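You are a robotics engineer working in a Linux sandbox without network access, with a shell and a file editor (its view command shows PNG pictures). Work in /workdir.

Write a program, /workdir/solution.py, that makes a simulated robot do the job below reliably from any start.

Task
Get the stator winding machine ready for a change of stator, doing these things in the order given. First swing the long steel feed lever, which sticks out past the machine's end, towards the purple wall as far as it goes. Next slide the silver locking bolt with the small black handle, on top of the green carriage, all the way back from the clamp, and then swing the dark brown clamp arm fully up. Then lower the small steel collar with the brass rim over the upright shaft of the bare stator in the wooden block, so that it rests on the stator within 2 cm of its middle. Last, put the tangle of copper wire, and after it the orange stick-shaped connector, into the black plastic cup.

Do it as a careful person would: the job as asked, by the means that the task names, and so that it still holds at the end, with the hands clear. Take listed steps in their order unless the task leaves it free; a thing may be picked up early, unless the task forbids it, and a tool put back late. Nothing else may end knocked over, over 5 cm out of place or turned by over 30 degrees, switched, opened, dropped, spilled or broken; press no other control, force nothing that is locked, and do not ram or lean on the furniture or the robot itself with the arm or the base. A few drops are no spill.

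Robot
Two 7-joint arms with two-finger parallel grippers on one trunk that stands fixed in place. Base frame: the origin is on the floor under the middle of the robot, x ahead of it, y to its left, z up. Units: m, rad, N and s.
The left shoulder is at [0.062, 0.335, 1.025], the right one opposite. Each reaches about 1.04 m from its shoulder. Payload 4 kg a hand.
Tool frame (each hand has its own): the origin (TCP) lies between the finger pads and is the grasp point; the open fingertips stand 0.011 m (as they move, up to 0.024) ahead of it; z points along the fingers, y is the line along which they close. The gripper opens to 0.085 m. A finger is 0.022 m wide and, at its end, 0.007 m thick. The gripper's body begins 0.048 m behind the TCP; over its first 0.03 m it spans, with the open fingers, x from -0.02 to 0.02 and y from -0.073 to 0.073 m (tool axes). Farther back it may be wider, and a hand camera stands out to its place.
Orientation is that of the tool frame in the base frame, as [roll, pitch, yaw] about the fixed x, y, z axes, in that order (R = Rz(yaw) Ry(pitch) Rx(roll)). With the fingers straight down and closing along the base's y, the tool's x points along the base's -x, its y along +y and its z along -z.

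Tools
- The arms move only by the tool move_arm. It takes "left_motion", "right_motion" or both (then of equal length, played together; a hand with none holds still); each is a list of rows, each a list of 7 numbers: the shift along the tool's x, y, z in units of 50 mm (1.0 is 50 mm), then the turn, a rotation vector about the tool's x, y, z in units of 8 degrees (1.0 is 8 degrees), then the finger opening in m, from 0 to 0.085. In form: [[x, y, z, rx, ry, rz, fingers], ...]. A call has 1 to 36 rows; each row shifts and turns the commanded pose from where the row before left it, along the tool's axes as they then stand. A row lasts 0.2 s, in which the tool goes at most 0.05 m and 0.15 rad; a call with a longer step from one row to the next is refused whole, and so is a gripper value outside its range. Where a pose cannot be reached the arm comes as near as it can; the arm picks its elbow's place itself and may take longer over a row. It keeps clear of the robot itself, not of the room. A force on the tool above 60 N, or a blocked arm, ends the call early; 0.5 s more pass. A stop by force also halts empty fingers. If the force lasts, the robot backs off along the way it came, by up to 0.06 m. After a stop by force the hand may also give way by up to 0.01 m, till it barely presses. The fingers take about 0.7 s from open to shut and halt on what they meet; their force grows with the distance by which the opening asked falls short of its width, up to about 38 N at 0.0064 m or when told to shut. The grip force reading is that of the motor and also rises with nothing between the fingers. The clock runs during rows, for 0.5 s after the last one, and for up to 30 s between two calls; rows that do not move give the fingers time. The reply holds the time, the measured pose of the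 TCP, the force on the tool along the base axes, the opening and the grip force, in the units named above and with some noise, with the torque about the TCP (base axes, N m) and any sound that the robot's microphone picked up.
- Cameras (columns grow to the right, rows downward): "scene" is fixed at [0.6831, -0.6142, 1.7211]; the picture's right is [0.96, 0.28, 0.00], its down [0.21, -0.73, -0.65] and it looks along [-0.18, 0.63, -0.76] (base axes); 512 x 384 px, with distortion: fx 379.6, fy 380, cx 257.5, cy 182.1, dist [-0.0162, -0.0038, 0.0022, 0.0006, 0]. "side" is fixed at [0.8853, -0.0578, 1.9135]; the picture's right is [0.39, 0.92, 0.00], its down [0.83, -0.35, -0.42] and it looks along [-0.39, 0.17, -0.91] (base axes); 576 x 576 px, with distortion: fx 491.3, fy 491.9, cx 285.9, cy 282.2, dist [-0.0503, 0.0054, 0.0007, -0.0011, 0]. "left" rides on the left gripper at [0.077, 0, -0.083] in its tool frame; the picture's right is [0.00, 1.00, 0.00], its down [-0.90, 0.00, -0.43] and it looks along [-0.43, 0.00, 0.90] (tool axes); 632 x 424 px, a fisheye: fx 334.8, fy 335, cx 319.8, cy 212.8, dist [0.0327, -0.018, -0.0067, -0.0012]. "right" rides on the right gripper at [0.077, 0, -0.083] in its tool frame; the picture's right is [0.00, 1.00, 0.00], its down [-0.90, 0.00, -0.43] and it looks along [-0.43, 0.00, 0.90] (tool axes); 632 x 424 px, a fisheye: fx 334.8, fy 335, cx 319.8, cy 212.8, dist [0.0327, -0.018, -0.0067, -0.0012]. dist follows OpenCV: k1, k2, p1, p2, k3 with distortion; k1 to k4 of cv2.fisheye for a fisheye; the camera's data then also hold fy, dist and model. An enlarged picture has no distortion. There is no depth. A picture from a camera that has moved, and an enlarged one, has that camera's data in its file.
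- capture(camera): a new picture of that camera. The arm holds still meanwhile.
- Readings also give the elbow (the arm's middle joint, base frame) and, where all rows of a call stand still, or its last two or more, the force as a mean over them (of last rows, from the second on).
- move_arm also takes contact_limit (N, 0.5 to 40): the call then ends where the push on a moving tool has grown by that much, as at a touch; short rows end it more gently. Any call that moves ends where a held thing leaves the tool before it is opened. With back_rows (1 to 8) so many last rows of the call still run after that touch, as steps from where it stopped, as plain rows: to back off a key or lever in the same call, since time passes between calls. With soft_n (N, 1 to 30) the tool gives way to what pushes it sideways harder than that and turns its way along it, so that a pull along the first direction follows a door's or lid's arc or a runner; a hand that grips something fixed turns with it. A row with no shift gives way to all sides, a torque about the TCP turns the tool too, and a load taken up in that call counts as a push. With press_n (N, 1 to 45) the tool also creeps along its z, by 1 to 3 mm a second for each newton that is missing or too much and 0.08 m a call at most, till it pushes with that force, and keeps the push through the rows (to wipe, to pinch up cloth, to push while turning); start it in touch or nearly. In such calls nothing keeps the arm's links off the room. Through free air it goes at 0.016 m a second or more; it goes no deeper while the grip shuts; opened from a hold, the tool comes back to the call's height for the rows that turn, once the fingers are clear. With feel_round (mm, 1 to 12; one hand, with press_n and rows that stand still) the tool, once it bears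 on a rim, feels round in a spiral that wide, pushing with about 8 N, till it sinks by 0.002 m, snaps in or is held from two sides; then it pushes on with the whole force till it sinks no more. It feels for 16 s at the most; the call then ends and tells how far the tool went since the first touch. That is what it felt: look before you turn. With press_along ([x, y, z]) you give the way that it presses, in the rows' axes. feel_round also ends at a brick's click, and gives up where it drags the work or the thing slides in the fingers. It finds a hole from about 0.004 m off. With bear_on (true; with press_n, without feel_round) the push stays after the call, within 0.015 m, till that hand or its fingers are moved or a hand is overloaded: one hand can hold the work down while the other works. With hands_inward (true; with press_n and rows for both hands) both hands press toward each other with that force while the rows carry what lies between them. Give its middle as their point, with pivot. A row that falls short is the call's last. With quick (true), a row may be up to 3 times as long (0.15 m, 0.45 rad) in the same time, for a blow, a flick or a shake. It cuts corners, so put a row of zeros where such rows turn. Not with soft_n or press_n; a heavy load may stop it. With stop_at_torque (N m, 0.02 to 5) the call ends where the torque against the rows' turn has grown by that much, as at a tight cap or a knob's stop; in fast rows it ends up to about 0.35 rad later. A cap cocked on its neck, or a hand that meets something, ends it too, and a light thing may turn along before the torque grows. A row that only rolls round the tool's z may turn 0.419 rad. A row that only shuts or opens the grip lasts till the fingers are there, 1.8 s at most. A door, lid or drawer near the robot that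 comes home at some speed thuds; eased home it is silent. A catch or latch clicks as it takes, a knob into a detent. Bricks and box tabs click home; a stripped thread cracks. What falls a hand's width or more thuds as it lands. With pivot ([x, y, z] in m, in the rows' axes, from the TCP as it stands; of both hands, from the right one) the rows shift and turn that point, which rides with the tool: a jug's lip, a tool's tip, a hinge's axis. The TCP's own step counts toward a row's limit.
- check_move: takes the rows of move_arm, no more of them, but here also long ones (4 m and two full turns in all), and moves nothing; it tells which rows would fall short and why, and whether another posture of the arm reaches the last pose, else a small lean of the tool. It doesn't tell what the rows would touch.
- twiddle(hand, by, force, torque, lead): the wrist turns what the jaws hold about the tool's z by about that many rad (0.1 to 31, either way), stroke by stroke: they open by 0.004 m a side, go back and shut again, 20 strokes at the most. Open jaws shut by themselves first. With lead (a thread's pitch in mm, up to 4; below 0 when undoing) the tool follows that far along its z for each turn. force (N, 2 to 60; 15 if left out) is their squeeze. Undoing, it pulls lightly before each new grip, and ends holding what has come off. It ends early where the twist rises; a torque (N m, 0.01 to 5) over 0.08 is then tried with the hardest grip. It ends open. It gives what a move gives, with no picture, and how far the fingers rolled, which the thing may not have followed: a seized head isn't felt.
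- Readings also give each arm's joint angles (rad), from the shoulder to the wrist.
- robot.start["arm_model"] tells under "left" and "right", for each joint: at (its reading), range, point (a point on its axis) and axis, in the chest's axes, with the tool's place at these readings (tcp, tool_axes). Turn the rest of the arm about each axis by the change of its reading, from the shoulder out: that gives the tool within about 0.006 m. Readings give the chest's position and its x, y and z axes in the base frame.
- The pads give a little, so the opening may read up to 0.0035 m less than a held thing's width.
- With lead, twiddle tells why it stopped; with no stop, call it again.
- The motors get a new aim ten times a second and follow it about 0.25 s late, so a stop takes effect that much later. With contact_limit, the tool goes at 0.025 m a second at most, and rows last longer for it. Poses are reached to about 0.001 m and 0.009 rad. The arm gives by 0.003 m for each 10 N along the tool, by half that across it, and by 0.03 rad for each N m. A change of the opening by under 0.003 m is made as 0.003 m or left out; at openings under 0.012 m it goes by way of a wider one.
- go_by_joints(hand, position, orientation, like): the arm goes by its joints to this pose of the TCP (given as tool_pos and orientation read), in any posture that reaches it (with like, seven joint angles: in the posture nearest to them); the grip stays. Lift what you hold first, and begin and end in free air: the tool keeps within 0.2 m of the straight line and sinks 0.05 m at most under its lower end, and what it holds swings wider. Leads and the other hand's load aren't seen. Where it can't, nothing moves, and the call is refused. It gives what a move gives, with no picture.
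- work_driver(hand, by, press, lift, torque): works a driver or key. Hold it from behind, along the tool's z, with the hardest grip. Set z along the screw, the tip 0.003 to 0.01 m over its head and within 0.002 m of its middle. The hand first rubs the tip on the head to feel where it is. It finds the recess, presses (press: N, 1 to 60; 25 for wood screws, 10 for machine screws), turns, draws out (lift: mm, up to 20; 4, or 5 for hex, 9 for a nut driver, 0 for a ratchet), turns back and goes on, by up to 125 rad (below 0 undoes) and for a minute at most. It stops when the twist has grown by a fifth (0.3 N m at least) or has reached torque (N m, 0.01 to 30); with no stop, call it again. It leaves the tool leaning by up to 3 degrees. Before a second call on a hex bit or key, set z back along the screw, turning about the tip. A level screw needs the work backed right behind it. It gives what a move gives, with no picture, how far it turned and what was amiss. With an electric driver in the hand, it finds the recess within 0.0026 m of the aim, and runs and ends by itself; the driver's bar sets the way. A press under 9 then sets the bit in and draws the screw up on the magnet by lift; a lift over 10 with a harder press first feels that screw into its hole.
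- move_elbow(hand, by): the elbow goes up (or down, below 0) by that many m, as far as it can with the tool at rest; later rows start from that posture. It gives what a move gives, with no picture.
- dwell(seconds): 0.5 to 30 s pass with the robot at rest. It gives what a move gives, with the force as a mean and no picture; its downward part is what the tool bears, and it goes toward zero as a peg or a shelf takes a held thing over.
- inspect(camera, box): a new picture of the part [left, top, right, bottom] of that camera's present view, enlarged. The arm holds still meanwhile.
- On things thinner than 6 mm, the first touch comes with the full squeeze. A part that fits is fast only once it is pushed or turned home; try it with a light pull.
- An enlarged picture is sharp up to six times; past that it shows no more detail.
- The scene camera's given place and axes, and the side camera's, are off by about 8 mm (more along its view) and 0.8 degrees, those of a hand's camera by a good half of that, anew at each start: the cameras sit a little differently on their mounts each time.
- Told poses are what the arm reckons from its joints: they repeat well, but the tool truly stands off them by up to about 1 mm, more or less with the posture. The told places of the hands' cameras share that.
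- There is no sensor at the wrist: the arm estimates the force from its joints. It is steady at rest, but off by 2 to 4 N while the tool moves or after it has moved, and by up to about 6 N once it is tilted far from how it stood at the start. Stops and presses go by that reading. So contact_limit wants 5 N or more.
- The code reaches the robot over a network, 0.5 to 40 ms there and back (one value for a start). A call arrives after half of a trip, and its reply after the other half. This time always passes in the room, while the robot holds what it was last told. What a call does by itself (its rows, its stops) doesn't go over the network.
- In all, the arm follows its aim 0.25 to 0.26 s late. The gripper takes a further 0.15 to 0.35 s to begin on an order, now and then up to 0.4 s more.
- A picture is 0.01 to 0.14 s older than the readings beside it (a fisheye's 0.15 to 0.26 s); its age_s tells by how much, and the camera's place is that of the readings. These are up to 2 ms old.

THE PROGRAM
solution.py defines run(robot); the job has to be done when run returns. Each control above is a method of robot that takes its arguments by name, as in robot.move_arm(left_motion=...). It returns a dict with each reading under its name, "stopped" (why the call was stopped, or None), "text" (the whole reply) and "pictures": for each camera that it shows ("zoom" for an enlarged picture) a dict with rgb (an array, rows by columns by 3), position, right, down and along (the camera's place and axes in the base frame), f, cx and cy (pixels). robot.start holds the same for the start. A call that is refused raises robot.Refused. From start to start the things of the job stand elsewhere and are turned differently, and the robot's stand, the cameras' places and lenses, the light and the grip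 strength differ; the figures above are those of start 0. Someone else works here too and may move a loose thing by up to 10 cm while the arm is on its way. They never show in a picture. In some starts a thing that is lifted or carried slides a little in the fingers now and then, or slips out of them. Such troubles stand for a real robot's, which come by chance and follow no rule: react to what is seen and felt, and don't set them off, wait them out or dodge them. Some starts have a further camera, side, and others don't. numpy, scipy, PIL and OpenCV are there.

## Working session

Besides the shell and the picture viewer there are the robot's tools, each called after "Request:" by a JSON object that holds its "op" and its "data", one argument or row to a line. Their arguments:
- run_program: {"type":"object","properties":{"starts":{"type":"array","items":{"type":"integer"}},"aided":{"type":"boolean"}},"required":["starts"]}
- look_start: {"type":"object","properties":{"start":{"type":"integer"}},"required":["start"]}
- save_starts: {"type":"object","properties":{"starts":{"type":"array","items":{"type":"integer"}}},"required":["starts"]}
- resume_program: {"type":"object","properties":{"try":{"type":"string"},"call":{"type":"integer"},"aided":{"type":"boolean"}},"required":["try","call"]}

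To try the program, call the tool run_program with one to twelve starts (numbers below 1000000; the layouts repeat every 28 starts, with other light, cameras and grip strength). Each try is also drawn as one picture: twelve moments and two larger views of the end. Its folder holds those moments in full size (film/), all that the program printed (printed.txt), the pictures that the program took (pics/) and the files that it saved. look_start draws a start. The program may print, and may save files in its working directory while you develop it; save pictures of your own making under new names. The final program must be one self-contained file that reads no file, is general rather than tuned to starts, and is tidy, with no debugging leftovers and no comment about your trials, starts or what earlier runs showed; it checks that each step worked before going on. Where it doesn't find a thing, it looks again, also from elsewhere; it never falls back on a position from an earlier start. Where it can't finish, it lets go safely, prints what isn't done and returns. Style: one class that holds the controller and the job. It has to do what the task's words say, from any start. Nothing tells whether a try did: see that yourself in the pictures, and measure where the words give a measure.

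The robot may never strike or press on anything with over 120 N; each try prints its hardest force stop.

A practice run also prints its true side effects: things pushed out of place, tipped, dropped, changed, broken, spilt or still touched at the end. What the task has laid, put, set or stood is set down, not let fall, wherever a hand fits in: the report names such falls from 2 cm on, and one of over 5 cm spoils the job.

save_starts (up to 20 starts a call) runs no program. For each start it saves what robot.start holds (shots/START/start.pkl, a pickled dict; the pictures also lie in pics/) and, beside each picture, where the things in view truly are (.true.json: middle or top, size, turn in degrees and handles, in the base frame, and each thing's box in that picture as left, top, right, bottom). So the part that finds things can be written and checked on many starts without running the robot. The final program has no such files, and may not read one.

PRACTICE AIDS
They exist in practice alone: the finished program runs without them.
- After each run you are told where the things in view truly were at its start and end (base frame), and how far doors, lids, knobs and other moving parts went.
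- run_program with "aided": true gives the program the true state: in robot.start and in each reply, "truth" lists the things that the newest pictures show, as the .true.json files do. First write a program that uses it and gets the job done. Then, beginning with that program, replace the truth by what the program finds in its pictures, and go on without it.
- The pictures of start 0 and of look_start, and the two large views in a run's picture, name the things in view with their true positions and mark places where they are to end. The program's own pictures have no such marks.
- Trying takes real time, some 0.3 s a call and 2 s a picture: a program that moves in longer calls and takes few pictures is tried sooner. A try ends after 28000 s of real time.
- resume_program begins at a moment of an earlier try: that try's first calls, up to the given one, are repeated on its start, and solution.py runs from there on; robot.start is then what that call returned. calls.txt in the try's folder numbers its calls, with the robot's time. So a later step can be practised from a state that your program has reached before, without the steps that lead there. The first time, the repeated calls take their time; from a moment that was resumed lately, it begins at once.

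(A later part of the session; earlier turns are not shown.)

View /workdir/v/m.png

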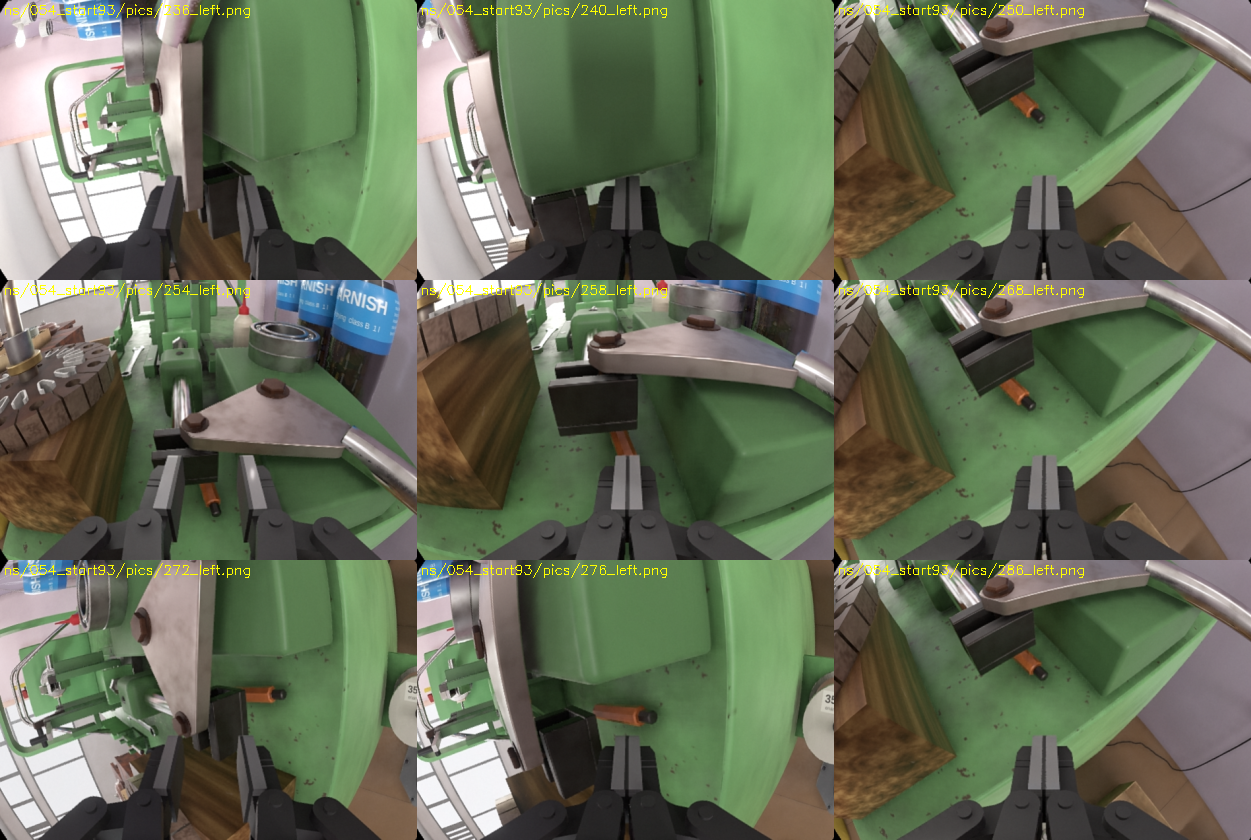

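```bash
cd /workdir; ls; wc -l p_*.py; cat p_head.py
```

```text
bench.py
build.py
cal_left.pkl
cal_right.pkl
cam.py
cov.py
cov_f.txt
data.py
e1.py
e2.py
e3.py
e4.py
e5.py
e6.py
e7.py
e8.py
ed.py
env.py
good
good2
grip.py
job.py
kin.py
lg.sh
lib.py
mont.py
old2
ortho.py
p_dev.py
p_find.py
p_head.py
p_head_push.py
p_init.py
p_job.py
p_job_old.py
p_move.py
p_move_old.py
p_plan.py
p_plan_old.py
p_plan_push.py
p_see.py
p_see0.py
pics
pm.py
res.py
res2.py
rs.sh
runs
shots
solution.py
start0
summ.py
t1.py
t10.py
t11.py
t12.py
t13.py
t14.py
t15.py
t16.py
t17.py
t18.py
t19.py
t2.py
t20.py
t21.py
t22.py
t23.py
t24.py
t25.py
t26.py
t27.py
t28.py
t29.py
t3.py
t30.py
t31.py
t32.py
t33.py
t34.py
t35.py
t36.py
t37.py
t38.py
t4.py
t40.py
t41.py
t42.py
t43.py
t44.py
t45.py
t46.py
t47.py
t48.py
t49.py
t5.py
t50.py
t51.py
t52.py
t53.py
t54.py
t55.py
t56.py
t57.py
t58.py
t6.py
t7.py
t8.py
t9.py
truth_tab.py
tune.py
v
xp.sh
    88 p_dev.py
   199 p_find.py
   332 p_head.py
   310 p_head_push.py
    27 p_init.py
   318 p_job.py
   174 p_job_old.py
   134 p_move.py
   106 p_move_old.py
   335 p_plan.py
   180 p_plan_old.py
   264 p_plan_push.py
   317 p_see.py
    82 p_see0.py
  2866 total
"""Make the stator winding machine ready for a change of stator.

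The hand cameras calibrate themselves from a few overlapping pictures, a model of the
machine is fitted to those pictures, and every move is planned against that model.

Machine frame: the origin lies on the machine's bed under the feed lever's pivot, u runs
along the push rod towards the carriage, v away from the purple wall, and w up.
A hand's pose is six numbers: the TCP (base frame), the lean of the fingers from straight
down (a heading times an angle), and the heading of the side that carries the camera.
"""
import functools
import itertools
from types import SimpleNamespace

import cv2
import numpy as np
from scipy import ndimage, special
from scipy.spatial.transform import Rotation

HANDS = ("left", "right")
UP = np.array([0.0, 0.0, 1.0])
FINGERS_DOWN = np.diag([1.0, -1.0, -1.0])
CAMERA_PLACE = np.array([0.077, 0.0, -0.083])
CLEAR_SIGHT = np.array([-0.28, 0.0, 0.96])
MOUNT_SPREAD = np.repeat([0.004, 0.008], 3)
FULL_OPEN = 0.085
ROW_SHIFT, ROW_TURN, MOST_ROWS = 0.05, np.radians(8), 36
ROOMY, RUN_UP = 0.007, 0.005
POSE_WEIGHTS = np.array([1, 1, 1, 0.3, 0.3, 0.3])
ELBOW_UP = [0.0, 0.25, 0.0, 1.1, 0.0, 1.6, 0.0]
ELBOW_OUT = [-1.1, 1.3, -1.55, 1.7, -0.55, 0.2, 0.5]

# The machine's dimensions, in the machine frame.
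BED_HEIGHT = 0.85
BED = ((-0.11, 0.45), (-0.213, 0.281))
LEVER_HEIGHT, LEVER_GRIP, LEVER_LENGTH, LEVER_WIDTH = 0.082, 0.26, 0.30, 0.022
LEVER_IN, LEVER_OUT = np.radians([152.0, 208.0])
LEVER_PLATE = np.array([(-0.0723, 0.021), (0.0058, -0.0243), (0.0485, 0.066), (0.031, 0.079), (-0.0615, 0.047)])
BOLT_PEG, BOLT_TRAVEL, BOLT_GUIDE_TOP = np.array([0.2335, 0.1075, 0.21]), 0.055, 0.197
CLAMP_HINGE, CLAMP_RADIUS = np.array([0.291, 0.146, 0.168]), 0.0485
CLAMP_DOWN, CLAMP_UP, CLAMP_CATCH = np.radians([8.3, 123.3, 24.0])
PEG_WIDTH = 0.012
FIXED_BLOCKS = (
    ((-0.098, 0.165), (-0.105, 0.024), (0.0, 0.068)),  # lever pedestal
    ((-0.048, -0.019), (0.053, 0.097), (0.04, 0.07)),  # yoke
    ((0.085, 0.133), (0.05, 0.10), (0.0, 0.082)),  # push rod guide
    ((0.21, 0.45), (0.005, 0.145), (0.0, 0.024)),  # rails
    ((0.225, 0.35), (0.03, 0.116), (0.0, 0.165)),  # carriage
    ((0.238, 0.262), (0.097, 0.118), (0.0, BOLT_GUIDE_TOP)),  # bolt post
    ((0.295, 0.33), (0.11, 0.162), (0.0, 0.135)),  # bracket
    ((0.207, 0.385), (0.169, 0.191), (0.0, 0.007)),  # spanner
    ((0.275, 0.38), (0.2, 0.268), (0.0, 0.007)),  # rod rest
    ((0.281, 0.36), (0.21, 0.241), (0.0, 0.04)),
    ((0.312, 0.332), (0.24, 0.263), (0.0, 0.018)),
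    ((0.39, 0.5), (0.22, 0.25), (0.0, 0.06)),  # foot of the guard
    ((0.45, 1.2), (-0.12, 0.15), (0.0, 0.29)),  # wire guides and flyer
    ((0.48, 1.2), (-0.15, 0.32), (-0.3, 0.48)),  # guard and controls
    ((0.55, 1.2), (0.62, 1.2), (-0.85, 0.2)),  # cabinet
    ((0.03, 0.33), (-0.21, -0.115), (0.0, 0.28)),  # varnish bottles
    ((0.07, 0.15), (-0.1, -0.02), (0.0, 0.11)),  # bearings
    ((0.295, 0.335), (-0.08, -0.04), (0.0, 0.14)),  # oil bottle
    ((-1.0, 1.5), (-0.5, -0.27), (-0.85, 1.5)),  # wall
)
FIXED_RODS = (
    ((-0.02, 0.075, 0.055), (0.24, 0.075, 0.055), 0.01),  # push rod
    ((0.246, 0.226, 0.033), (0.372, 0.226, 0.033), 0.005),  # rod on its rest
    ((0.41, 0.235, 0.03), (0.46, 0.14, 0.25), 0.012),  # wire guide
)

# The loose things.
THINGS = ("stator", "cup", "collar", "connector", "wire")
STAND_SIZE = np.array([0.16, 0.12, 0.10])
STATOR_RADIUS, STATOR_FACE, HUB_TOP, SHAFT_TOP, SHAFT_RADIUS = 0.076, 0.118, 0.129, 0.204, 0.0075
COLLAR_HEIGHT, COLLAR_RADIUS, RIM_RADIUS, RIM_HEIGHT = 0.030, 0.0125, 0.017, 0.006
COLLAR_PLAY = 0.00035
CUP_HEIGHT, CUP_RADIUS, CUP_FOOT_RADIUS, CUP_FLOOR = 0.04, 0.046, 0.038, 0.004
WIRE_SIZE = np.array([0.032, 0.022, 0.011])
CONNECTOR_RADIUS = 0.0065
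IN_CUP = (0.005, 0.011, 0.017, 0.024)
OFF_THE_BED = IN_CUP + (0.068, 0.087, STAND_SIZE[2], STATOR_FACE + 0.003)
FALLEN_TILT = np.radians(100.6)

# The small things: as three balls in a row about the middle that the cameras find; their width and length;
# the number of sides from which they are gripped; the hand's best tilt; and the bounds of a grip that lifts
# them and of a pinch that only slides them: the turn from such a side, the tilt, how high the pads end
# over the support, and how far ahead of the middle. Some can be dragged under the shut fingertips: their
# back is the height at which these bear, and how far ahead of the middle.
BODIES = {
    "collar": SimpleNamespace(
        balls=(-0.001, 0, 0.002), radius=0.016, width=0.025, length=None, sides=2, tilt=0.62,
        grip=[(-1.6, 1.6), (0.0, 1.4), (0.008, 0.018), (-0.004, 0.002)],
        pinch=[(-1.6, 1.6), (-0.6, 1.4), (0.008, 0.024), (-0.007, 0.007)], back=None),
    "fallen collar": SimpleNamespace(
        balls=(0.003, 0.009, 0.012), radius=0.015, width=0.034, length=0.02, sides=1, tilt=-0.4,
        grip=[(-0.1, 0.1), (-0.8, 0.15), (0.002, 0.006), (0.02, 0.023)],
        pinch=None, back=(0.0275, (0.011, 0.014))),
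    "wire": SimpleNamespace(
        balls=(-0.009, 0, 0.009), radius=0.007, width=0.022, length=0.032, sides=4, tilt=0.15,
        grip=[(-0.4, 0.4), (-0.4, 1.4), (0.0015, 0.004), (-0.004, 0.004)],
        pinch=None, back=(0.0105, (-0.002, 0.002))),
    "connector": SimpleNamespace(
        balls=(-0.033, -0.005, 0.022), radius=0.0065, width=0.013, length=0.022, sides=2, tilt=0.2,
        grip=[(-0.25, 0.25), (-0.4, 1.45), (0.0015, 0.004), (-0.024, 0.024)],
        pinch=[(-0.8, 0.8), (-0.4, 1.45), (0.0015, 0.004), (-0.03, 0.02)], back=(0.0135, (-0.021, 0.021))),
}
PLAY_BOUNDS, RETREAT_BOUNDS = (0.006, 0.011), [(-1, 1)] * 3

# Colours as log(red / green), log(green / blue) and log brightness: the middle and the spread.
MACHINE_GREEN = np.array([-0.28, 0.39, 4.75])
PAINTS = {
    "green": ((-0.3, 0.32, 4.8), (0.24, 0.35, 3.0)),
    "brass": ((0.15, 0.45, 4.7), (0.13, 0.17, 1.3)),
    "orange": ((0.53, 0.46, 5.2), (0.16, 0.2, 1.2)),
    "copper": ((0.35, 0.26, 5.1), (0.18, 0.18, 0.8)),
    "brown": ((0.32, 0.19, 4.4), (0.16, 0.16, 1.1)),
    "black": ((0.02, 0.0, 3.4), (0.13, 0.14, 0.85)),
    "white": ((0.03, 0.0, 5.3), (0.13, 0.14, 0.7)),
    "steel": ((0.02, -0.01, 4.5), (0.14, 0.14, 2.2)),
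}


def unit(vector):
    return vector / (np.linalg.norm(vector, axis=-1, keepdims=True) + 1e-12)


def wrap(angle):
    return (angle + np.pi) % (2 * np.pi) - np.pi


def level(heading):
    """Level unit vectors with these headings."""
    return np.stack([np.cos(heading), np.sin(heading), np.zeros_like(heading)], -1)


def bearing(vector):
    return np.arctan2(vector[..., 1], vector[..., 0])


def turn(rotvec):
    """Rotation matrices of rotation vectors, for any leading shape."""
    rotvec = np.asarray(rotvec, float)
    return Rotation.from_rotvec(rotvec.reshape(-1, 3)).as_matrix().reshape(rotvec.shape + (3,))


def grid(*axes):
    """All combinations of the values given for each column."""
    return np.array(list(itertools.product(*axes)), float)


def axes_of(pose):
    """The tool axes (as columns) of poses."""
    swing = np.stack([pose[..., 4], -pose[..., 3], np.zeros(pose.shape[:-1])], -1)
    return turn(swing) @ turn(pose[..., 5:6] * UP) @ FINGERS_DOWN


def pose_of(place, axes):
    """Poses from TCP places and tool axes."""
    along = axes[..., 2]
    lean = unit(along[..., :2]) * np.arccos(np.clip(-along[..., 2:], -1, 1))
    pose = np.zeros(np.broadcast_shapes(np.shape(place)[:-1], along.shape[:-1]) + (6,))
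    pose[..., :3], pose[..., 3:5] = place, lean
    rest = FINGERS_DOWN @ np.swapaxes(axes_of(pose), -1, -2) @ axes
    pose[..., 5] = bearing(rest[..., 0])
    return pose


def leaning(heading, tilt, spin=0.0):
    """Tool axes with the fingers tilted towards a heading; without spin the camera is on top."""
    heading, tilt, spin = np.broadcast_arrays(heading, tilt, spin)
    return (turn(heading[..., None] * UP) @ turn(tilt[..., None] * [0, -1, 0])
            @ FINGERS_DOWN @ turn(spin[..., None] * UP))


def shifted(pose, shift):
    return pose + np.concatenate([shift, np.zeros_like(shift)], -1)


def between(poses, step=0.015, angle=0.1):
    """A path through poses, filled in with short steps."""
    path = [poses[0]]
    for start, end in zip(poses, poses[1:]):
        change = end - start
        count = max(np.linalg.norm(change[:3]) / step, np.linalg.norm(change[3:]) / angle)
        path.extend(np.linspace(start, end, int(count) + 2)[1:])


def finger_tip(opening):
    """How far the fingertips stand ahead of the TCP at an opening."""
    return -0.033 + np.sqrt(0.0575 ** 2 - (opening / 2 - 0.0055) ** 2)


def hand_balls(opening, fineness=1):
    """The hand as balls in the tool frame: x, y, z and radius. The fingertips come first."""
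    half, tip = opening / 2, finger_tip(opening)
    crank = np.arccos((half - 0.0055) / 0.0575) - 0.99
    knuckle = np.array([half + 0.0257, tip - 0.051])
    links = (((half + 0.0037, tip - 0.0037), (half + 0.0037, tip - 0.02), 3, (-0.0073, 0.0073), 0.0042),
             ((half + 0.006, tip - 0.025), (half + 0.0074, tip - 0.036), 2, (-0.007, 0.007), 0.006),
             ((half + 0.014, tip - 0.046), knuckle, 2, (-0.007, 0.007), 0.0075),
             ((0.0306 + 0.0317 * np.cos(crank), -0.0835 + 0.0317 * np.sin(crank)), knuckle, 4, (-0.007, 0.007), 0.0075),
             ((half + 0.0077, tip - 0.0445), (0.0132, -0.0775), 6, (-0.013, 0, 0.013), 0.007))
    balls = [(x, side * y, z, radius) for start, end, count, across, radius in links
             for y, z in np.linspace(start, end, count * fineness) for side in (-1, 1) for x in across]
    balls += [(0, y, -0.08, 0.021) for y in (-0.025, 0, 0.025)]
    balls += [(0, 0, z, 0.043) for z in (-0.11, -0.135)]
    balls += [(0, 0, z, 0.05) for z in np.arange(-0.17, -0.33, -0.035)]
    balls += [(0.083, 0, -0.096, 0.024), (0.055, 0, -0.11, 0.02)]
    balls += [(0.058, y, -0.157, 0.025) for y in (-0.028, 0, 0.028)]
    return np.array(balls)


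HAND_BALLS = np.array([hand_balls(millimetres / 1000) for millimetres in range(90)])


def pad_stance(axes, width, floor, top):
    """Where the TCP stands, from a point on a support, if the pads come down to a floor over the
    support and what lies of them under a thing's top is centred on the point."""
    pad = grid(np.linspace(-0.011, 0.011, 12), (0,), finger_tip(width) - np.linspace(0, 0.037, 19)) @ np.swapaxes(axes, 1, 2)
    rise = floor - pad[..., 2].min(1)
    touching = (pad[..., 2] + rise[:, None] < top)[..., None]
    return rise[:, None] * UP - (pad * touching).sum(1) / touching.sum(1) * [1, 1, 0]


def bearing_stance(axes):
    """Where the TCP stands, from the point on which the lowest part of the shut fingertips bears."""
    corners = grid((-0.011, 0.011), (-0.007, 0.007), (finger_tip(0.0),)) @ np.swapaxes(axes, 1, 2)
    return -(corners * special.softmax(-corners[..., 2:] / 0.0003, axis=1)).sum(1)


def pushing_stance(axes, opening, course):
    """Where the TCP stands, from the point of a support at which the fingertips push a low thing
    along a course; and how widely their touch spreads."""
    x, side, thickness, back = grid(np.linspace(-0.011, 0.011, 5), (-1, 1), (0, 0.007), np.linspace(0, 0.024, 7)).T
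    opening = opening[:, None]
    tips = np.stack(np.broadcast_arrays(x, side * (opening / 2 + thickness), finger_tip(opening) - back), -1)
    tips = tips @ np.swapaxes(axes, 1, 2)
    floor = tips[..., 2].min(1, keepdims=True) - 0.0015
    lead = tips @ course - 5 * want(floor + 0.0075, tips[..., 2])
    shares = special.softmax(lead / 0.001, axis=1)[..., None]
    touch = (tips[..., :2] * shares).sum(1)
    return -np.hstack([touch, floor]), np.sqrt(((tips[..., :2] - touch[:, None]) ** 2 * shares).sum((1, 2)))


def retreating(heading, tilt, *bends):
    """The shifts along ways out of grips, and the cost of their being odd. They go back along the fingers
    in two legs, but for three bends from -1 to 1: up in the first leg, and up and aside in the second."""
    bends = np.array(bends) * np.abs(bends)
    rises = np.clip(np.pi / 2 - tilt + 1.3 * bends[:2], 0.05, 1.9)
    legs = np.sin(rises)[..., None] * UP - np.cos(rises)[..., None] * level(np.array([heading, heading + bends[2]]))
    shifts = np.array([[0, 15, 30, 30, 30], [0, 0, 0, 25, 55]]).T @ np.swapaxes(legs, 0, 1) / 1000
    return shifts, 0.001 * (np.abs(rises - np.pi / 2 + 0.3 * tilt).sum(0) + np.abs(bends[2]))


def want(value, enough):
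    """By how much values fall short."""
    return np.maximum(enough - value, 0)


def cramp(gap):
    """The cost of small gaps."""
    return want(gap, ROOMY) + 2 * want(gap, 0.002)


def evolve(cost, bounds):
    """The numbers within bounds that cost least. Many climbers start, and the worse ones drop out;
    cost is told for each try what it has to beat."""
    dice, (low, high), brood = np.random.default_rng(0), np.transpose(bounds), 48 * min(len(bounds), 8)
    best = dice.uniform(low, high, (5 * brood, len(bounds)))
    costs = cost(best, 0.1)
    for count, spread in zip(np.repeat([24, 12, 6, 3, 1], 3), np.geomspace(0.15, 0.01, 15)):
        keep = np.argsort(costs)[:count]
        steps = dice.standard_normal((count, brood // count, len(bounds)))
        steps *= dice.random(steps.shape) < 0.5
        steps[:, 0] = 0
        tries = np.clip(best[keep, None] + spread * (high - low) * steps, low, high)
        costs = cost(np.vstack(tries), np.repeat(costs[keep] + 1e-9, brood // count)).reshape(count, -1)
        best, costs = tries[np.arange(count), costs.argmin(1)], costs.min(1)
    return best[0]


def cheapest(plans):
    return min(filter(None, plans), key=lambda plan: plan.cost, default=None)


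def repeats(poses, others):
    """How many of some other poses each pose comes close to."""
    return sum(np.linalg.norm((poses - other) * POSE_WEIGHTS, axis=1) < 0.05 for other in others)


def seen_from(points, place, heading):
    """Many points in a level frame, stored so that distances from them are quick to reckon."""
    return (turn(-heading * UP).astype(np.float32) @ (points - np.float32(place)).T).T


def solid_distance(*outs):
    """Distance from a solid, of points that lie out of it by so much in each of its dimensions."""
    return np.sqrt(sum(np.maximum(out, 0) ** 2 for out in outs)) + np.minimum(functools.reduce(np.maximum, outs), 0)


def beyond(values, low, high):
    return np.maximum(float(low) - values, values - float(high))


def block_distance(points, bounds):
    return solid_distance(*(beyond(points[..., axis], *limits) for axis, limits in enumerate(bounds)))


def plate_distance(points, corners, heights):
    """Distance from a level plate whose corners run anticlockwise."""
    outward = unit(np.roll(corners, -1, 0) - corners) @ [[0, -1], [1, 0]]
    outs = (x * points[..., 0] + y * points[..., 1] - edge
            for x, y, edge in np.column_stack([outward, (corners * outward).sum(1)]).tolist())
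    return solid_distance(functools.reduce(np.maximum, outs), beyond(points[..., 2], *heights))


def rod_distance(points, start, end, radius):
    offsets, span = points - np.asarray(start, points.dtype), np.subtract(end, start, dtype=points.dtype)
    share = np.clip(offsets @ span / (span @ span), 0, 1)
    return np.sqrt(sum((offsets[..., axis] - share * span[axis]) ** 2 for axis in range(3))) - radius


def drum_distance(points, foot, height, radii, wall=None):
    """Distance from an upright drum with radii at its foot and its top, or from its wall."""
    x, y, rise = np.moveaxis(points - np.asarray(foot, points.dtype), -1, 0)
    out = np.sqrt(x * x + y * y) - radii[0] - (radii[1] - radii[0]) * np.clip(rise / float(height), 0, 1)
    return solid_distance(np.abs(out) - wall / 2 if wall else out, beyond(rise, 0, height))


def clamp_peg(angle):
    """The grip on the clamp's peg (machine frame) at angles of the clamp."""
    return CLAMP_HINGE + CLAMP_RADIUS * np.stack([np.cos(angle), np.zeros_like(angle), np.sin(angle)], -1)
```

```bash
cd /workdir; cat p_plan.py
```

```text
    # ----- The model of the workplace -----

    def to_base(self, points):
        return np.asarray(points, float) @ self.machine.axes.T + self.machine.origin

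    def to_machine(self, points):
        return (points - self.machine.origin) @ self.machine.axes

    def moving_rods(self):
        """The lever, the bolt and the clamp as they stand now, as rods in the machine frame."""
        way = level(self.machine.lever)
        peg = BOLT_PEG - [self.machine.bolt, 0, 0]
        knob = clamp_peg(self.machine.clamp)
        hinge = np.array([CLAMP_HINGE[0], BOLT_PEG[1], CLAMP_HINGE[2]])
        return {"lever": [(0.06 * way + LEVER_HEIGHT * UP, LEVER_LENGTH * way + LEVER_HEIGHT * UP, LEVER_WIDTH / 2)],
                "bolt": [(peg - 0.015 * UP, peg + 0.006 * UP, 0.005),
                         (peg + [0, 0, -0.024], peg + [0.08, 0, -0.024], 0.007)],
                "clamp": [(knob - [0, 0.03, 0], knob, PEG_WIDTH / 2),
                          (hinge, hinge + 1.15 * (knob - CLAMP_HINGE), 0.009)]}

    def free_space(self, points, spare=(), sink=0.0):
        """How far points (base frame) are from everything known, but for the things to spare.
        The bed is taken to lie lower by sink."""
        shape, points = points.shape[:-1], np.asfortranarray(points.reshape(-1, 3), np.float32)
        local = seen_from(points, self.machine.origin, bearing(self.machine.axes[:, 0]))
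        gaps = [block_distance(local, bounds) for bounds in FIXED_BLOCKS]
        gaps += [rod_distance(local, *rod) for rod in FIXED_RODS]
        gaps.append(plate_distance(seen_from(local, 0, self.machine.lever - LEVER_IN), LEVER_PLATE, (0.068, 0.089)))
        gaps += [rod_distance(local, *rod) for name, rods in self.moving_rods().items()
                 if name not in spare for rod in rods]
        gaps.append(block_distance(local, BED + ((-BED_HEIGHT, 0.0),)) + np.broadcast_to(sink, shape).ravel())
        if "stator" not in self.things:
            gaps.append(block_distance(local, ((-0.32, 0.45), (-0.25, 0.35), (0.0, SHAFT_TOP + 0.015))))
        for name, thing in self.things.items():
            if name in spare:
                continue
            if name == "stator":
                half = STAND_SIZE / 2
                gaps.append(block_distance(seen_from(points, thing.place + half[2] * UP, thing.heading), zip(-half, half)))
                gaps.append(drum_distance(points, thing.place + STAND_SIZE[2] * UP,
                                          STATOR_FACE + 0.004 - STAND_SIZE[2], (STATOR_RADIUS,) * 2))
                gaps.append(drum_distance(points, thing.place, SHAFT_TOP, (SHAFT_RADIUS,) * 2))
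            elif name == "cup":
                gaps.append(drum_distance(points, thing.place, CUP_HEIGHT, (CUP_FOOT_RADIUS, CUP_RADIUS - 0.001), 0.002))
            elif name == "collar":
                gaps.append(drum_distance(points, thing.place - COLLAR_HEIGHT / 2 * UP, COLLAR_HEIGHT,
                                          (RIM_RADIUS, COLLAR_RADIUS)))
        return functools.reduce(np.minimum, gaps).reshape(shape)

    def edge_margin(self, points):
        """How far points lie within the outline of the bed."""
        return -block_distance(self.to_machine(points)[..., :2], BED)

    def clearance(self, poses, opening, spare=(), load=None):
        """The least gap between the hand (and its load, as balls) and its surroundings at poses."""
        balls = HAND_BALLS[np.round(1000 * np.broadcast_to(opening, len(poses))).astype(int)]
        may_touch = balls[..., 3] < 0.005
        if load is not None:
            balls = np.hstack([balls, np.tile(load, (len(poses), 1, 1))])
            may_touch = np.pad(may_touch, ((0, 0), (0, len(load))), constant_values=True)
        points = poses[:, None, :3] + balls[..., :3] @ np.swapaxes(axes_of(poses), 1, 2)
        return (self.free_space(points, spare, ROOMY * may_touch) - balls[..., 3]).min(-1)

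    def in_sight(self, cameras, points):
        """Whether nothing known hides points from cameras (cameras by points)."""
        probes = points[:, None] + unit(cameras[:, None] - points)[:, :, None] * np.geomspace(0.022, 0.22, 11)[:, None]
        return (self.free_space(probes) > 0.002).all(-1)

    def reach(self, hand, poses):
        """What the arm has to spare at poses, in metres; below zero they are out of its reach."""
        arm = self.arms[hand]
        along = axes_of(poses)[..., 2]
        span = poses[..., :3] - arm.wrist * along - arm.shoulder
        length, out = np.linalg.norm(span, axis=-1), np.linalg.norm(span[..., :2], axis=-1)
        bend = np.arccos(np.clip((length ** 2 + arm.fore ** 2 - arm.upper ** 2) / (2 * length * arm.fore), -1, 1))
        slope = np.arctan2(span[..., 2], out) - bend
        forearm = level(bearing(span)) * np.cos(slope)[..., None] + np.sin(slope)[..., None] * UP
        wrist_bend = np.arccos(np.clip((forearm * along).sum(-1), -1, 1))
        roll = np.abs(poses[..., 5] - bearing(span))
        across = -np.sign(arm.shoulder[1]) * bearing(span)
        return np.min([arm.upper + arm.fore - 0.008 - length, 0.15 * (length - 0.29), 0.07 * (1.3 - across),
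                       0.25 * (arm.bend_limit - 0.04 - wrist_bend), 0.07 * (wrist_bend - 0.15), 0.1 * (2.5 - roll),
                       out - arm.fore * np.cos(slope) - 0.04], 0)

    def route(self, hand, goal, opening, spare=(), load=None):
        """A short path with good clearance from where the hand is to a goal."""
        start, shoulder = self.aim[hand], self.arms[hand].shoulder
        ends = np.array([start, goal])
        inward = -level(bearing(ends[:, :3] - shoulder))
        aside = level(bearing(goal - start) + np.pi / 2)
        options = [[start, goal]]
        for height, pull, swerve in grid((0.0, 0.13, 0.17, 0.22, 0.27, 0.32), (0, 0.05, 0.12), (0, -0.08, 0.08)):
            rise = np.maximum(self.machine.origin[2] + height - ends[:, 2:3], 0)
            first, last = shifted(ends, rise * UP + pull * inward)
            options.append([start, first, shifted((first + last) / 2, swerve * aside), last, goal])
        options.sort(key=lambda stops: np.linalg.norm(np.diff(stops, axis=0)[:, :3], axis=1).sum())
        options += [[start, *(np.append(stop[:3], end[3:]) for stop in stops[1:-1]), goal]
                    for stops in options[1:] for end in ends]
        at_ends = self.clearance(ends, opening, spare, load) - 0.002
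        stretch = min(0.0, self.reach(hand, ends).min()) - 0.002
        best, best_lack = None, np.inf
        for stops in options:
            path = between(stops)
            if self.reach(hand, path).min() < stretch:
                continue
            from_ends = np.linalg.norm(path[:, None, :3] - ends[:, :3], axis=-1)
            wanted = np.minimum(0.025, (at_ends + 0.2 * from_ends).min(1))
            gaps = self.clearance(path, opening, spare, load)
            lack = (wanted - gaps).max()
            if lack <= 0:
                return stops[1:]
            if lack < best_lack and gaps.min() > min(0.004, at_ends.min()):
                best, best_lack = stops[1:], lack
        return best

    def choose(self, hand, build, bounds, name, load=None, shut=None):
        """The cheapest way for a hand that deals with a thing. From numbers within bounds, build makes ways
        (rows of poses), their costs and their openings; want of reach and of clearance costs more.
        With shut, the fingers also need room to shut that far at the first pose."""
        def judge(numbers, bars):
            ways, costs, openings = build(*numbers.T)
            reach, gaps = self.reach(hand, ways).min(1), np.full(len(ways), ROOMY)
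            costs = (costs + 0.15 * want(reach, 0.025) + want(reach, 0.002)
                     + 0.0004 * np.abs(ways[:, 0, 5] - bearing(ways[:, 0, :3] - self.arms[hand].shoulder)))
            checks = [(poses, openings) for poses in np.swapaxes(ways, 0, 1)]
            for poses, widths in checks + ([(ways[:, 0], np.full(len(ways), shut))] if shut else []):
                alive = costs + cramp(gaps) < bars
                if alive.any():
                    gaps[alive] = np.minimum(gaps[alive], self.clearance(poses[alive], widths[alive], (name,), load))
            return costs + cramp(gaps), ways, openings, gaps, reach

        best = evolve(lambda numbers, bars: judge(numbers, bars)[0], bounds)
        cost, way, opening, gap, reach = (values[0] for values in judge(best[None], np.inf))
        if gap < -0.001 or reach < 0:
            return None
        return SimpleNamespace(hand=hand, way=way, opening=opening, cost=cost, gap=gap, numbers=best)

    def body_of(self, name):
        """A small loose thing as three balls (base frame): x, y, z and radius."""
        thing = self.things[name]
        body = BODIES[thing.kind]
        way = level(thing.heading) if body.length else UP
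        return np.column_stack([thing.place + np.outer(body.balls, way), np.full(3, body.radius)])

    def scrape(self, name, shifts):
        """The cost of a small loose thing's coming nearer to other things or to the edge of the bed,
        along rows of shifts from its place."""
        body = self.body_of(name)
        room = (self.free_space(body[:, :3] + shifts[..., None, :], (name,), 1.0) - body[:, 3]).min(-1)
        margin = self.edge_margin(self.things[name].place + shifts)
        risk = want(room, 0.005) + want(margin, 0.018) + 0.25 * want(margin, 0.035)
        return risk.max(1) - risk[:, 0]

    def grips_on(self, name, side, askew, tilt, floor, ahead):
        """The poses of grips on a small loose thing, and how wide it is in them."""
        thing = self.things[name]
        body, middle = BODIES[thing.kind], KINDS[thing.kind].middle
        facing = np.floor(side * body.sides) * 2 * np.pi / body.sides
        if body.length:
            width = body.width * np.abs(np.cos(facing + askew)) + body.length * np.abs(np.sin(facing + askew))
        else:
            width, facing, askew = np.full(len(side), body.width), facing + askew, 0
        axes = leaning(thing.heading + facing + askew, tilt)
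        spots = thing.place - middle * UP + ahead[:, None] * level(thing.heading + facing)
        return pose_of(spots + pad_stance(axes, body.width, floor, 2 * middle), axes), width

    def plan_grasp(self, hand, name, courses=(0, 0), lengths=(0, 0)):
        """The best way for a hand to take a thing: poses from the grip back to free air.
        With bounds for a pull, the thing is taken to be drawn over the bed first."""
        body = BODIES[self.things[name].kind]
        leeway, best_ahead = np.ptp(body.grip[2:], axis=1), np.clip(0, *body.grip[3])

        def build(course, length, side, askew, tilt, floor, ahead, play, *retreat):
            pull, (poses, width) = length[:, None] * level(course), self.grips_on(name, side, askew, tilt, floor, ahead)
            poses = shifted(poses, pull)
            shifts, oddness = retreating(poses[:, 5], tilt, *retreat)
            journey = np.hstack([pull[:, None] * np.linspace(0, 0.8, 5)[:, None], pull[:, None] + shifts])
            costs = (0.005 * np.abs(tilt - body.tilt) + 0.4 * (width - body.width) + 0.6 * want(play, 0.011)
                     + 0.004 * (floor - body.grip[2][0]) / leeway[0] + 0.04 * length + oddness
                     + 0.008 * np.abs(ahead - best_ahead) / max(leeway[1], 0.012)
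                     + 2 * self.scrape(name, journey) + 0.006 * repeats(poses, self.shunned))
            return shifted(poses[:, None], shifts), costs, width + play

        plan = self.choose(hand, build, [courses, lengths, (0, 1), *body.grip, PLAY_BOUNDS, *RETREAT_BOUNDS],
                           name, shut=body.width)
        if plan:
            plan.act, plan.pull = "lift", plan.numbers[1] * level(plan.numbers[0])
        return plan

    def plan_slide(self, hand, name, pull, touch, bounds, shut=None):
        """The best way to slide a thing by a shift, or by part of it: poses from the touch back to free air.
        From the pulls and from numbers within bounds, touch makes poses, their costs and their openings."""
        far = np.linalg.norm(pull)

        def build(length, course, *numbers):
            pulls = (length[:, None] * level(course))[:, None] * np.linspace(0, 1, 4)[:, None]
            poses, costs, openings = touch(pulls[:, -1], *numbers[:-3])
            tilt = np.linalg.norm(poses[:, 3:5], axis=1)
            shifts, oddness = retreating(bearing(poses[:, 3:]), tilt, *numbers[-3:])
            costs = (costs + 0.12 * np.linalg.norm(pull - pulls[:, -1], axis=1) + 2 * self.scrape(name, pulls)
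                     + 0.001 * tilt + oddness / 2 + 0.006 * repeats(poses, self.shunned))
            return shifted(poses[:, None], np.hstack([shifts, pulls[:, 1:-1], pulls[:, -1:] + shifts])), costs, openings

        pulls = [(min(far, 0.015), far), bearing(pull) + np.array([-0.8, 0.8])]
        plan = self.choose(hand, build, pulls + bounds + RETREAT_BOUNDS, name, shut=shut)
        if plan:
            plan.act, plan.way, plan.pull = "slide", plan.way[:5], plan.numbers[0] * level(plan.numbers[1])
        return plan

    def plan_pinch(self, hand, name, pull):
        """The best way to slide a thing in a pinch that might not lift it."""
        body = BODIES[self.things[name].kind]

        def touch(_, side, askew, tilt, floor, ahead, play):
            poses, width = self.grips_on(name, side, askew, tilt, floor, ahead)
            costs = 0.1 * (width - body.width + np.abs(ahead)) + 0.3 * floor + 0.4 * want(play, 0.011)
            return poses, costs, width + play

        return body.pinch and self.plan_slide(hand, name, pull, touch, [(0, 1), *body.pinch, PLAY_BOUNDS], body.width)

    def plan_drag(self, hand, name, pull):
        """The best way to slide a thing under an edge of the shut fingertips. A round thing needs that
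        edge across it, and rolls out from under it if it is drawn far to the side."""
        thing = self.things[name]
        body, rolls = BODIES[thing.kind], name != "wire"

        def touch(pulls, askew, tilt, quarters, ahead):
            axes = leaning(thing.heading + askew, tilt, np.round(quarters) * np.pi / 2)
            spots = thing.place + (body.back[0] - KINDS[thing.kind].middle) * UP + ahead[:, None] * level(thing.heading)
            rolling = (0.03 * want(np.abs(np.cos(askew)), 0.7) * np.minimum(tilt / 0.1, 1)
                       + 0.15 * want(0.012, np.abs(pulls @ level(thing.heading + np.pi / 2))))
            costs = 0.003 + rolls * (0.003 + rolling) + 0.05 * np.abs(ahead) + 0.002 * np.abs(np.round(quarters))
            return pose_of(spots + bearing_stance(axes), axes), costs, np.zeros(len(tilt))

        return body.back and self.plan_slide(hand, name, pull, touch, [(-4, 4), (0, 1.35), (-1.4, 1.4), body.back[1]])

    def plan_push(self, hand, name, pull):
        """The best way to push a thing by a shift, or by part of it: poses from the end of the push back to free air."""
        thing, body, course, far = self.things[name], self.body_of(name), unit(pull), np.linalg.norm(pull)
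        behind = (body[:, 3] - (body[:, :3] - thing.place) @ course).max() + RUN_UP
        spot = thing.place - behind * course - KINDS[thing.kind].middle * UP

        def build(length, heading, tilt, spin, opening, *retreat):
            axes, opening = leaning(heading, tilt, spin), np.maximum(opening, 0)
            stance, spread = pushing_stance(axes, opening, course)
            poses, (shifts, oddness) = pose_of(spot + stance, axes), retreating(heading, tilt, *retreat)
            pulls = np.outer(length, np.linspace(0, 1, 4))[..., None] * course
            brush = want(rod_distance(spot + shifts[:, 1:], *body[::2, :3], body[0, 3]), 0.006).sum(1)
            costs = (0.25 * (far - length) + 2 * self.scrape(name, pulls) + 0.001 * tilt + 0.03 * opening + oddness / 2
                     + 2 * brush + want(spread, 0.005) + want(0.009, spread) + 0.006 * repeats(poses, self.shunned))
            return shifted(poses[:, None], np.hstack([pulls[:, :0:-1] + RUN_UP * course, shifts])), costs, opening

        plan = self.choose(hand, build, [(min(far, 0.015), far), (-4, 4), (0, 1.45), (-1.9, 1.9), (-0.03, 0.08),
                                         *RETREAT_BOUNDS], name)
        if plan:
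            plan.act, plan.pull = "push", plan.numbers[0] * course
        return plan

    def hold_on(self, name, hand, pose, width):
        """How a thing lies in a hand that grips it at a pose: its middle and its balls in the tool frame,
        and the tool's axes with which it is the right way up."""
        thing, axes, balls = self.things[name], axes_of(pose), self.body_of(name)
        balls[:, :3] = (balls[:, :3] - pose[:3]) @ axes * [1, 0, 1]
        righting = turn(FALLEN_TILT * (thing.kind == "fallen collar") * axes[:, 1])
        return SimpleNamespace(name=name, kind=thing.kind, hand=hand, width=width, axes=righting @ axes, balls=balls,
                               centre=(thing.place - pose[:3]) @ axes * [1, 0, 1])

    def plan_pick(self, name):
        """The best grip of either hand that also serves to deliver a thing; or a slide that leads to a better one."""
        plans, kind = [plan for plan in (self.plan_grasp(hand, name) for hand in HANDS) if plan], self.things[name].kind
        deliver = self.plan_seat if kind == "collar" else self.plan_drop
        for plan in plans:
            delivery = deliver(self.hold_on(name, plan.hand, plan.way[0], BODIES[name].width))
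            plan.cost += 0.5 * delivery.cost if delivery else 0.05
        if not plans or cheapest(plans).cost > 0.012:
            grasps = [cheapest(self.plan_grasp(hand, name, courses, (0.01, 0.11)) for hand in HANDS)
                      for courses in np.radians([(0, 120), (120, 240), (240, 360)])]
            for grasp in sorted(filter(None, grasps), key=lambda grasp: grasp.cost):
                if not plans or grasp.cost + 0.008 < cheapest(plans).cost:
                    slides = [plan(hand, name, grasp.pull) for plan in (self.plan_pinch, self.plan_drag) for hand in HANDS]
                    for slide in filter(None, slides):
                        slide.cost += grasp.cost + 0.004
                        plans.append(slide)
        return cheapest(plans)

    def plan_take(self, name):
        """The best next move towards having a thing in hand. Where the fingers hardly get round it, that is a push."""
        plans, thing = [self.plan_pick(name)], self.things[name]
        if not plans[0] or plans[0].cost > 0.035:
            for course in level(thing.heading + np.arange(4) * np.pi / 2):
                push = cheapest(self.plan_push(hand, name, 0.05 * course) for hand in HANDS)
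                if push:
                    self.things[name] = SimpleNamespace(kind=thing.kind, place=thing.place + push.pull, heading=thing.heading)
                    then, self.things[name] = self.plan_pick(name), thing
                    push.cost = 0.3 * push.cost + 0.005 + (then.cost if then else np.inf)
                    plans.append(then and push)
        return cheapest(plans)

    def plan_seat(self, held):
        """The best way to bring the held collar down the shaft: poses from its seat to over the shaft,
        and two from which the camera sees the shaft's top ahead of the collar."""
        back = 0.02 + 0.035 * np.arccos(-held.axes[2, 2])

        def build(yaw):
            axes = turn(yaw[:, None] * UP) @ held.axes
            seats = pose_of(self.things["stator"].place + (HUB_TOP + COLLAR_HEIGHT / 2) * UP - axes @ held.centre, axes)
            ways = shifted(seats[:, None], np.outer([0, 0.03, 0.06] + 3 * [SHAFT_TOP - HUB_TOP + 0.02], UP))
            ways[:, 4:, :3] += np.array([[-back, 0.028], [-back, -0.028]]) @ np.stack([level(seats[:, 5]), axes[..., 1]], 1)
            return ways, np.zeros(len(yaw)), np.full(len(yaw), 0.04)

        return self.choose(held.hand, build, [(-4, 4)], held.name)

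    def plan_drop(self, held):
        """The best way to lay the held thing in the cup or, if it is the collar, to stand it where it first stood:
        poses from where it is let go to free air."""
        if held.name == "collar":
            floor, leeway, rock = self.first_seen["collar"] * [1, 1, 0] + BED_HEIGHT * UP, 0.03, 0.7
        else:
            filling = WIRE_SIZE[2] * (held.name == "connector")
            floor, leeway, rock = self.things["cup"].place + (CUP_FLOOR + filling) * UP, 0.012, 1.1
        balls, across = np.vstack([held.balls, hand_balls(held.width + 0.01)[:12]]), held.axes[:, 1]

        def build(yaw, pitch, roll, x, y, over):
            axes = (turn(yaw[:, None] * UP) @ turn(pitch[:, None] * across)
                    @ turn(roll[:, None] * np.cross(UP, across)) @ held.axes)
            lowest = ((balls[:, :3] @ np.swapaxes(axes, 1, 2))[..., 2] - balls[:, 3]).min(1)
            middle = axes @ held.balls[1, :3]
            places = floor + np.column_stack([x - middle[:, 0], y - middle[:, 1], over - lowest])
            costs = 0.2 * (over + middle[:, 2] - lowest - held.balls[1, 3]) + 0.06 * np.hypot(x, y)
            return (shifted(pose_of(places, axes)[:, None], np.outer([0, 0.02, 0.045, 0.07], UP)),
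                    costs + 0.001 * (np.abs(roll) + np.abs(pitch)), np.full(len(yaw), held.width + 0.01))

        return self.choose(held.hand, build, [(-4, 4), (-rock, rock), (-0.3, 0.3), (-leeway, leeway), (-leeway, leeway),
                                              (0.002, 0.02)], held.name, held.balls)
```

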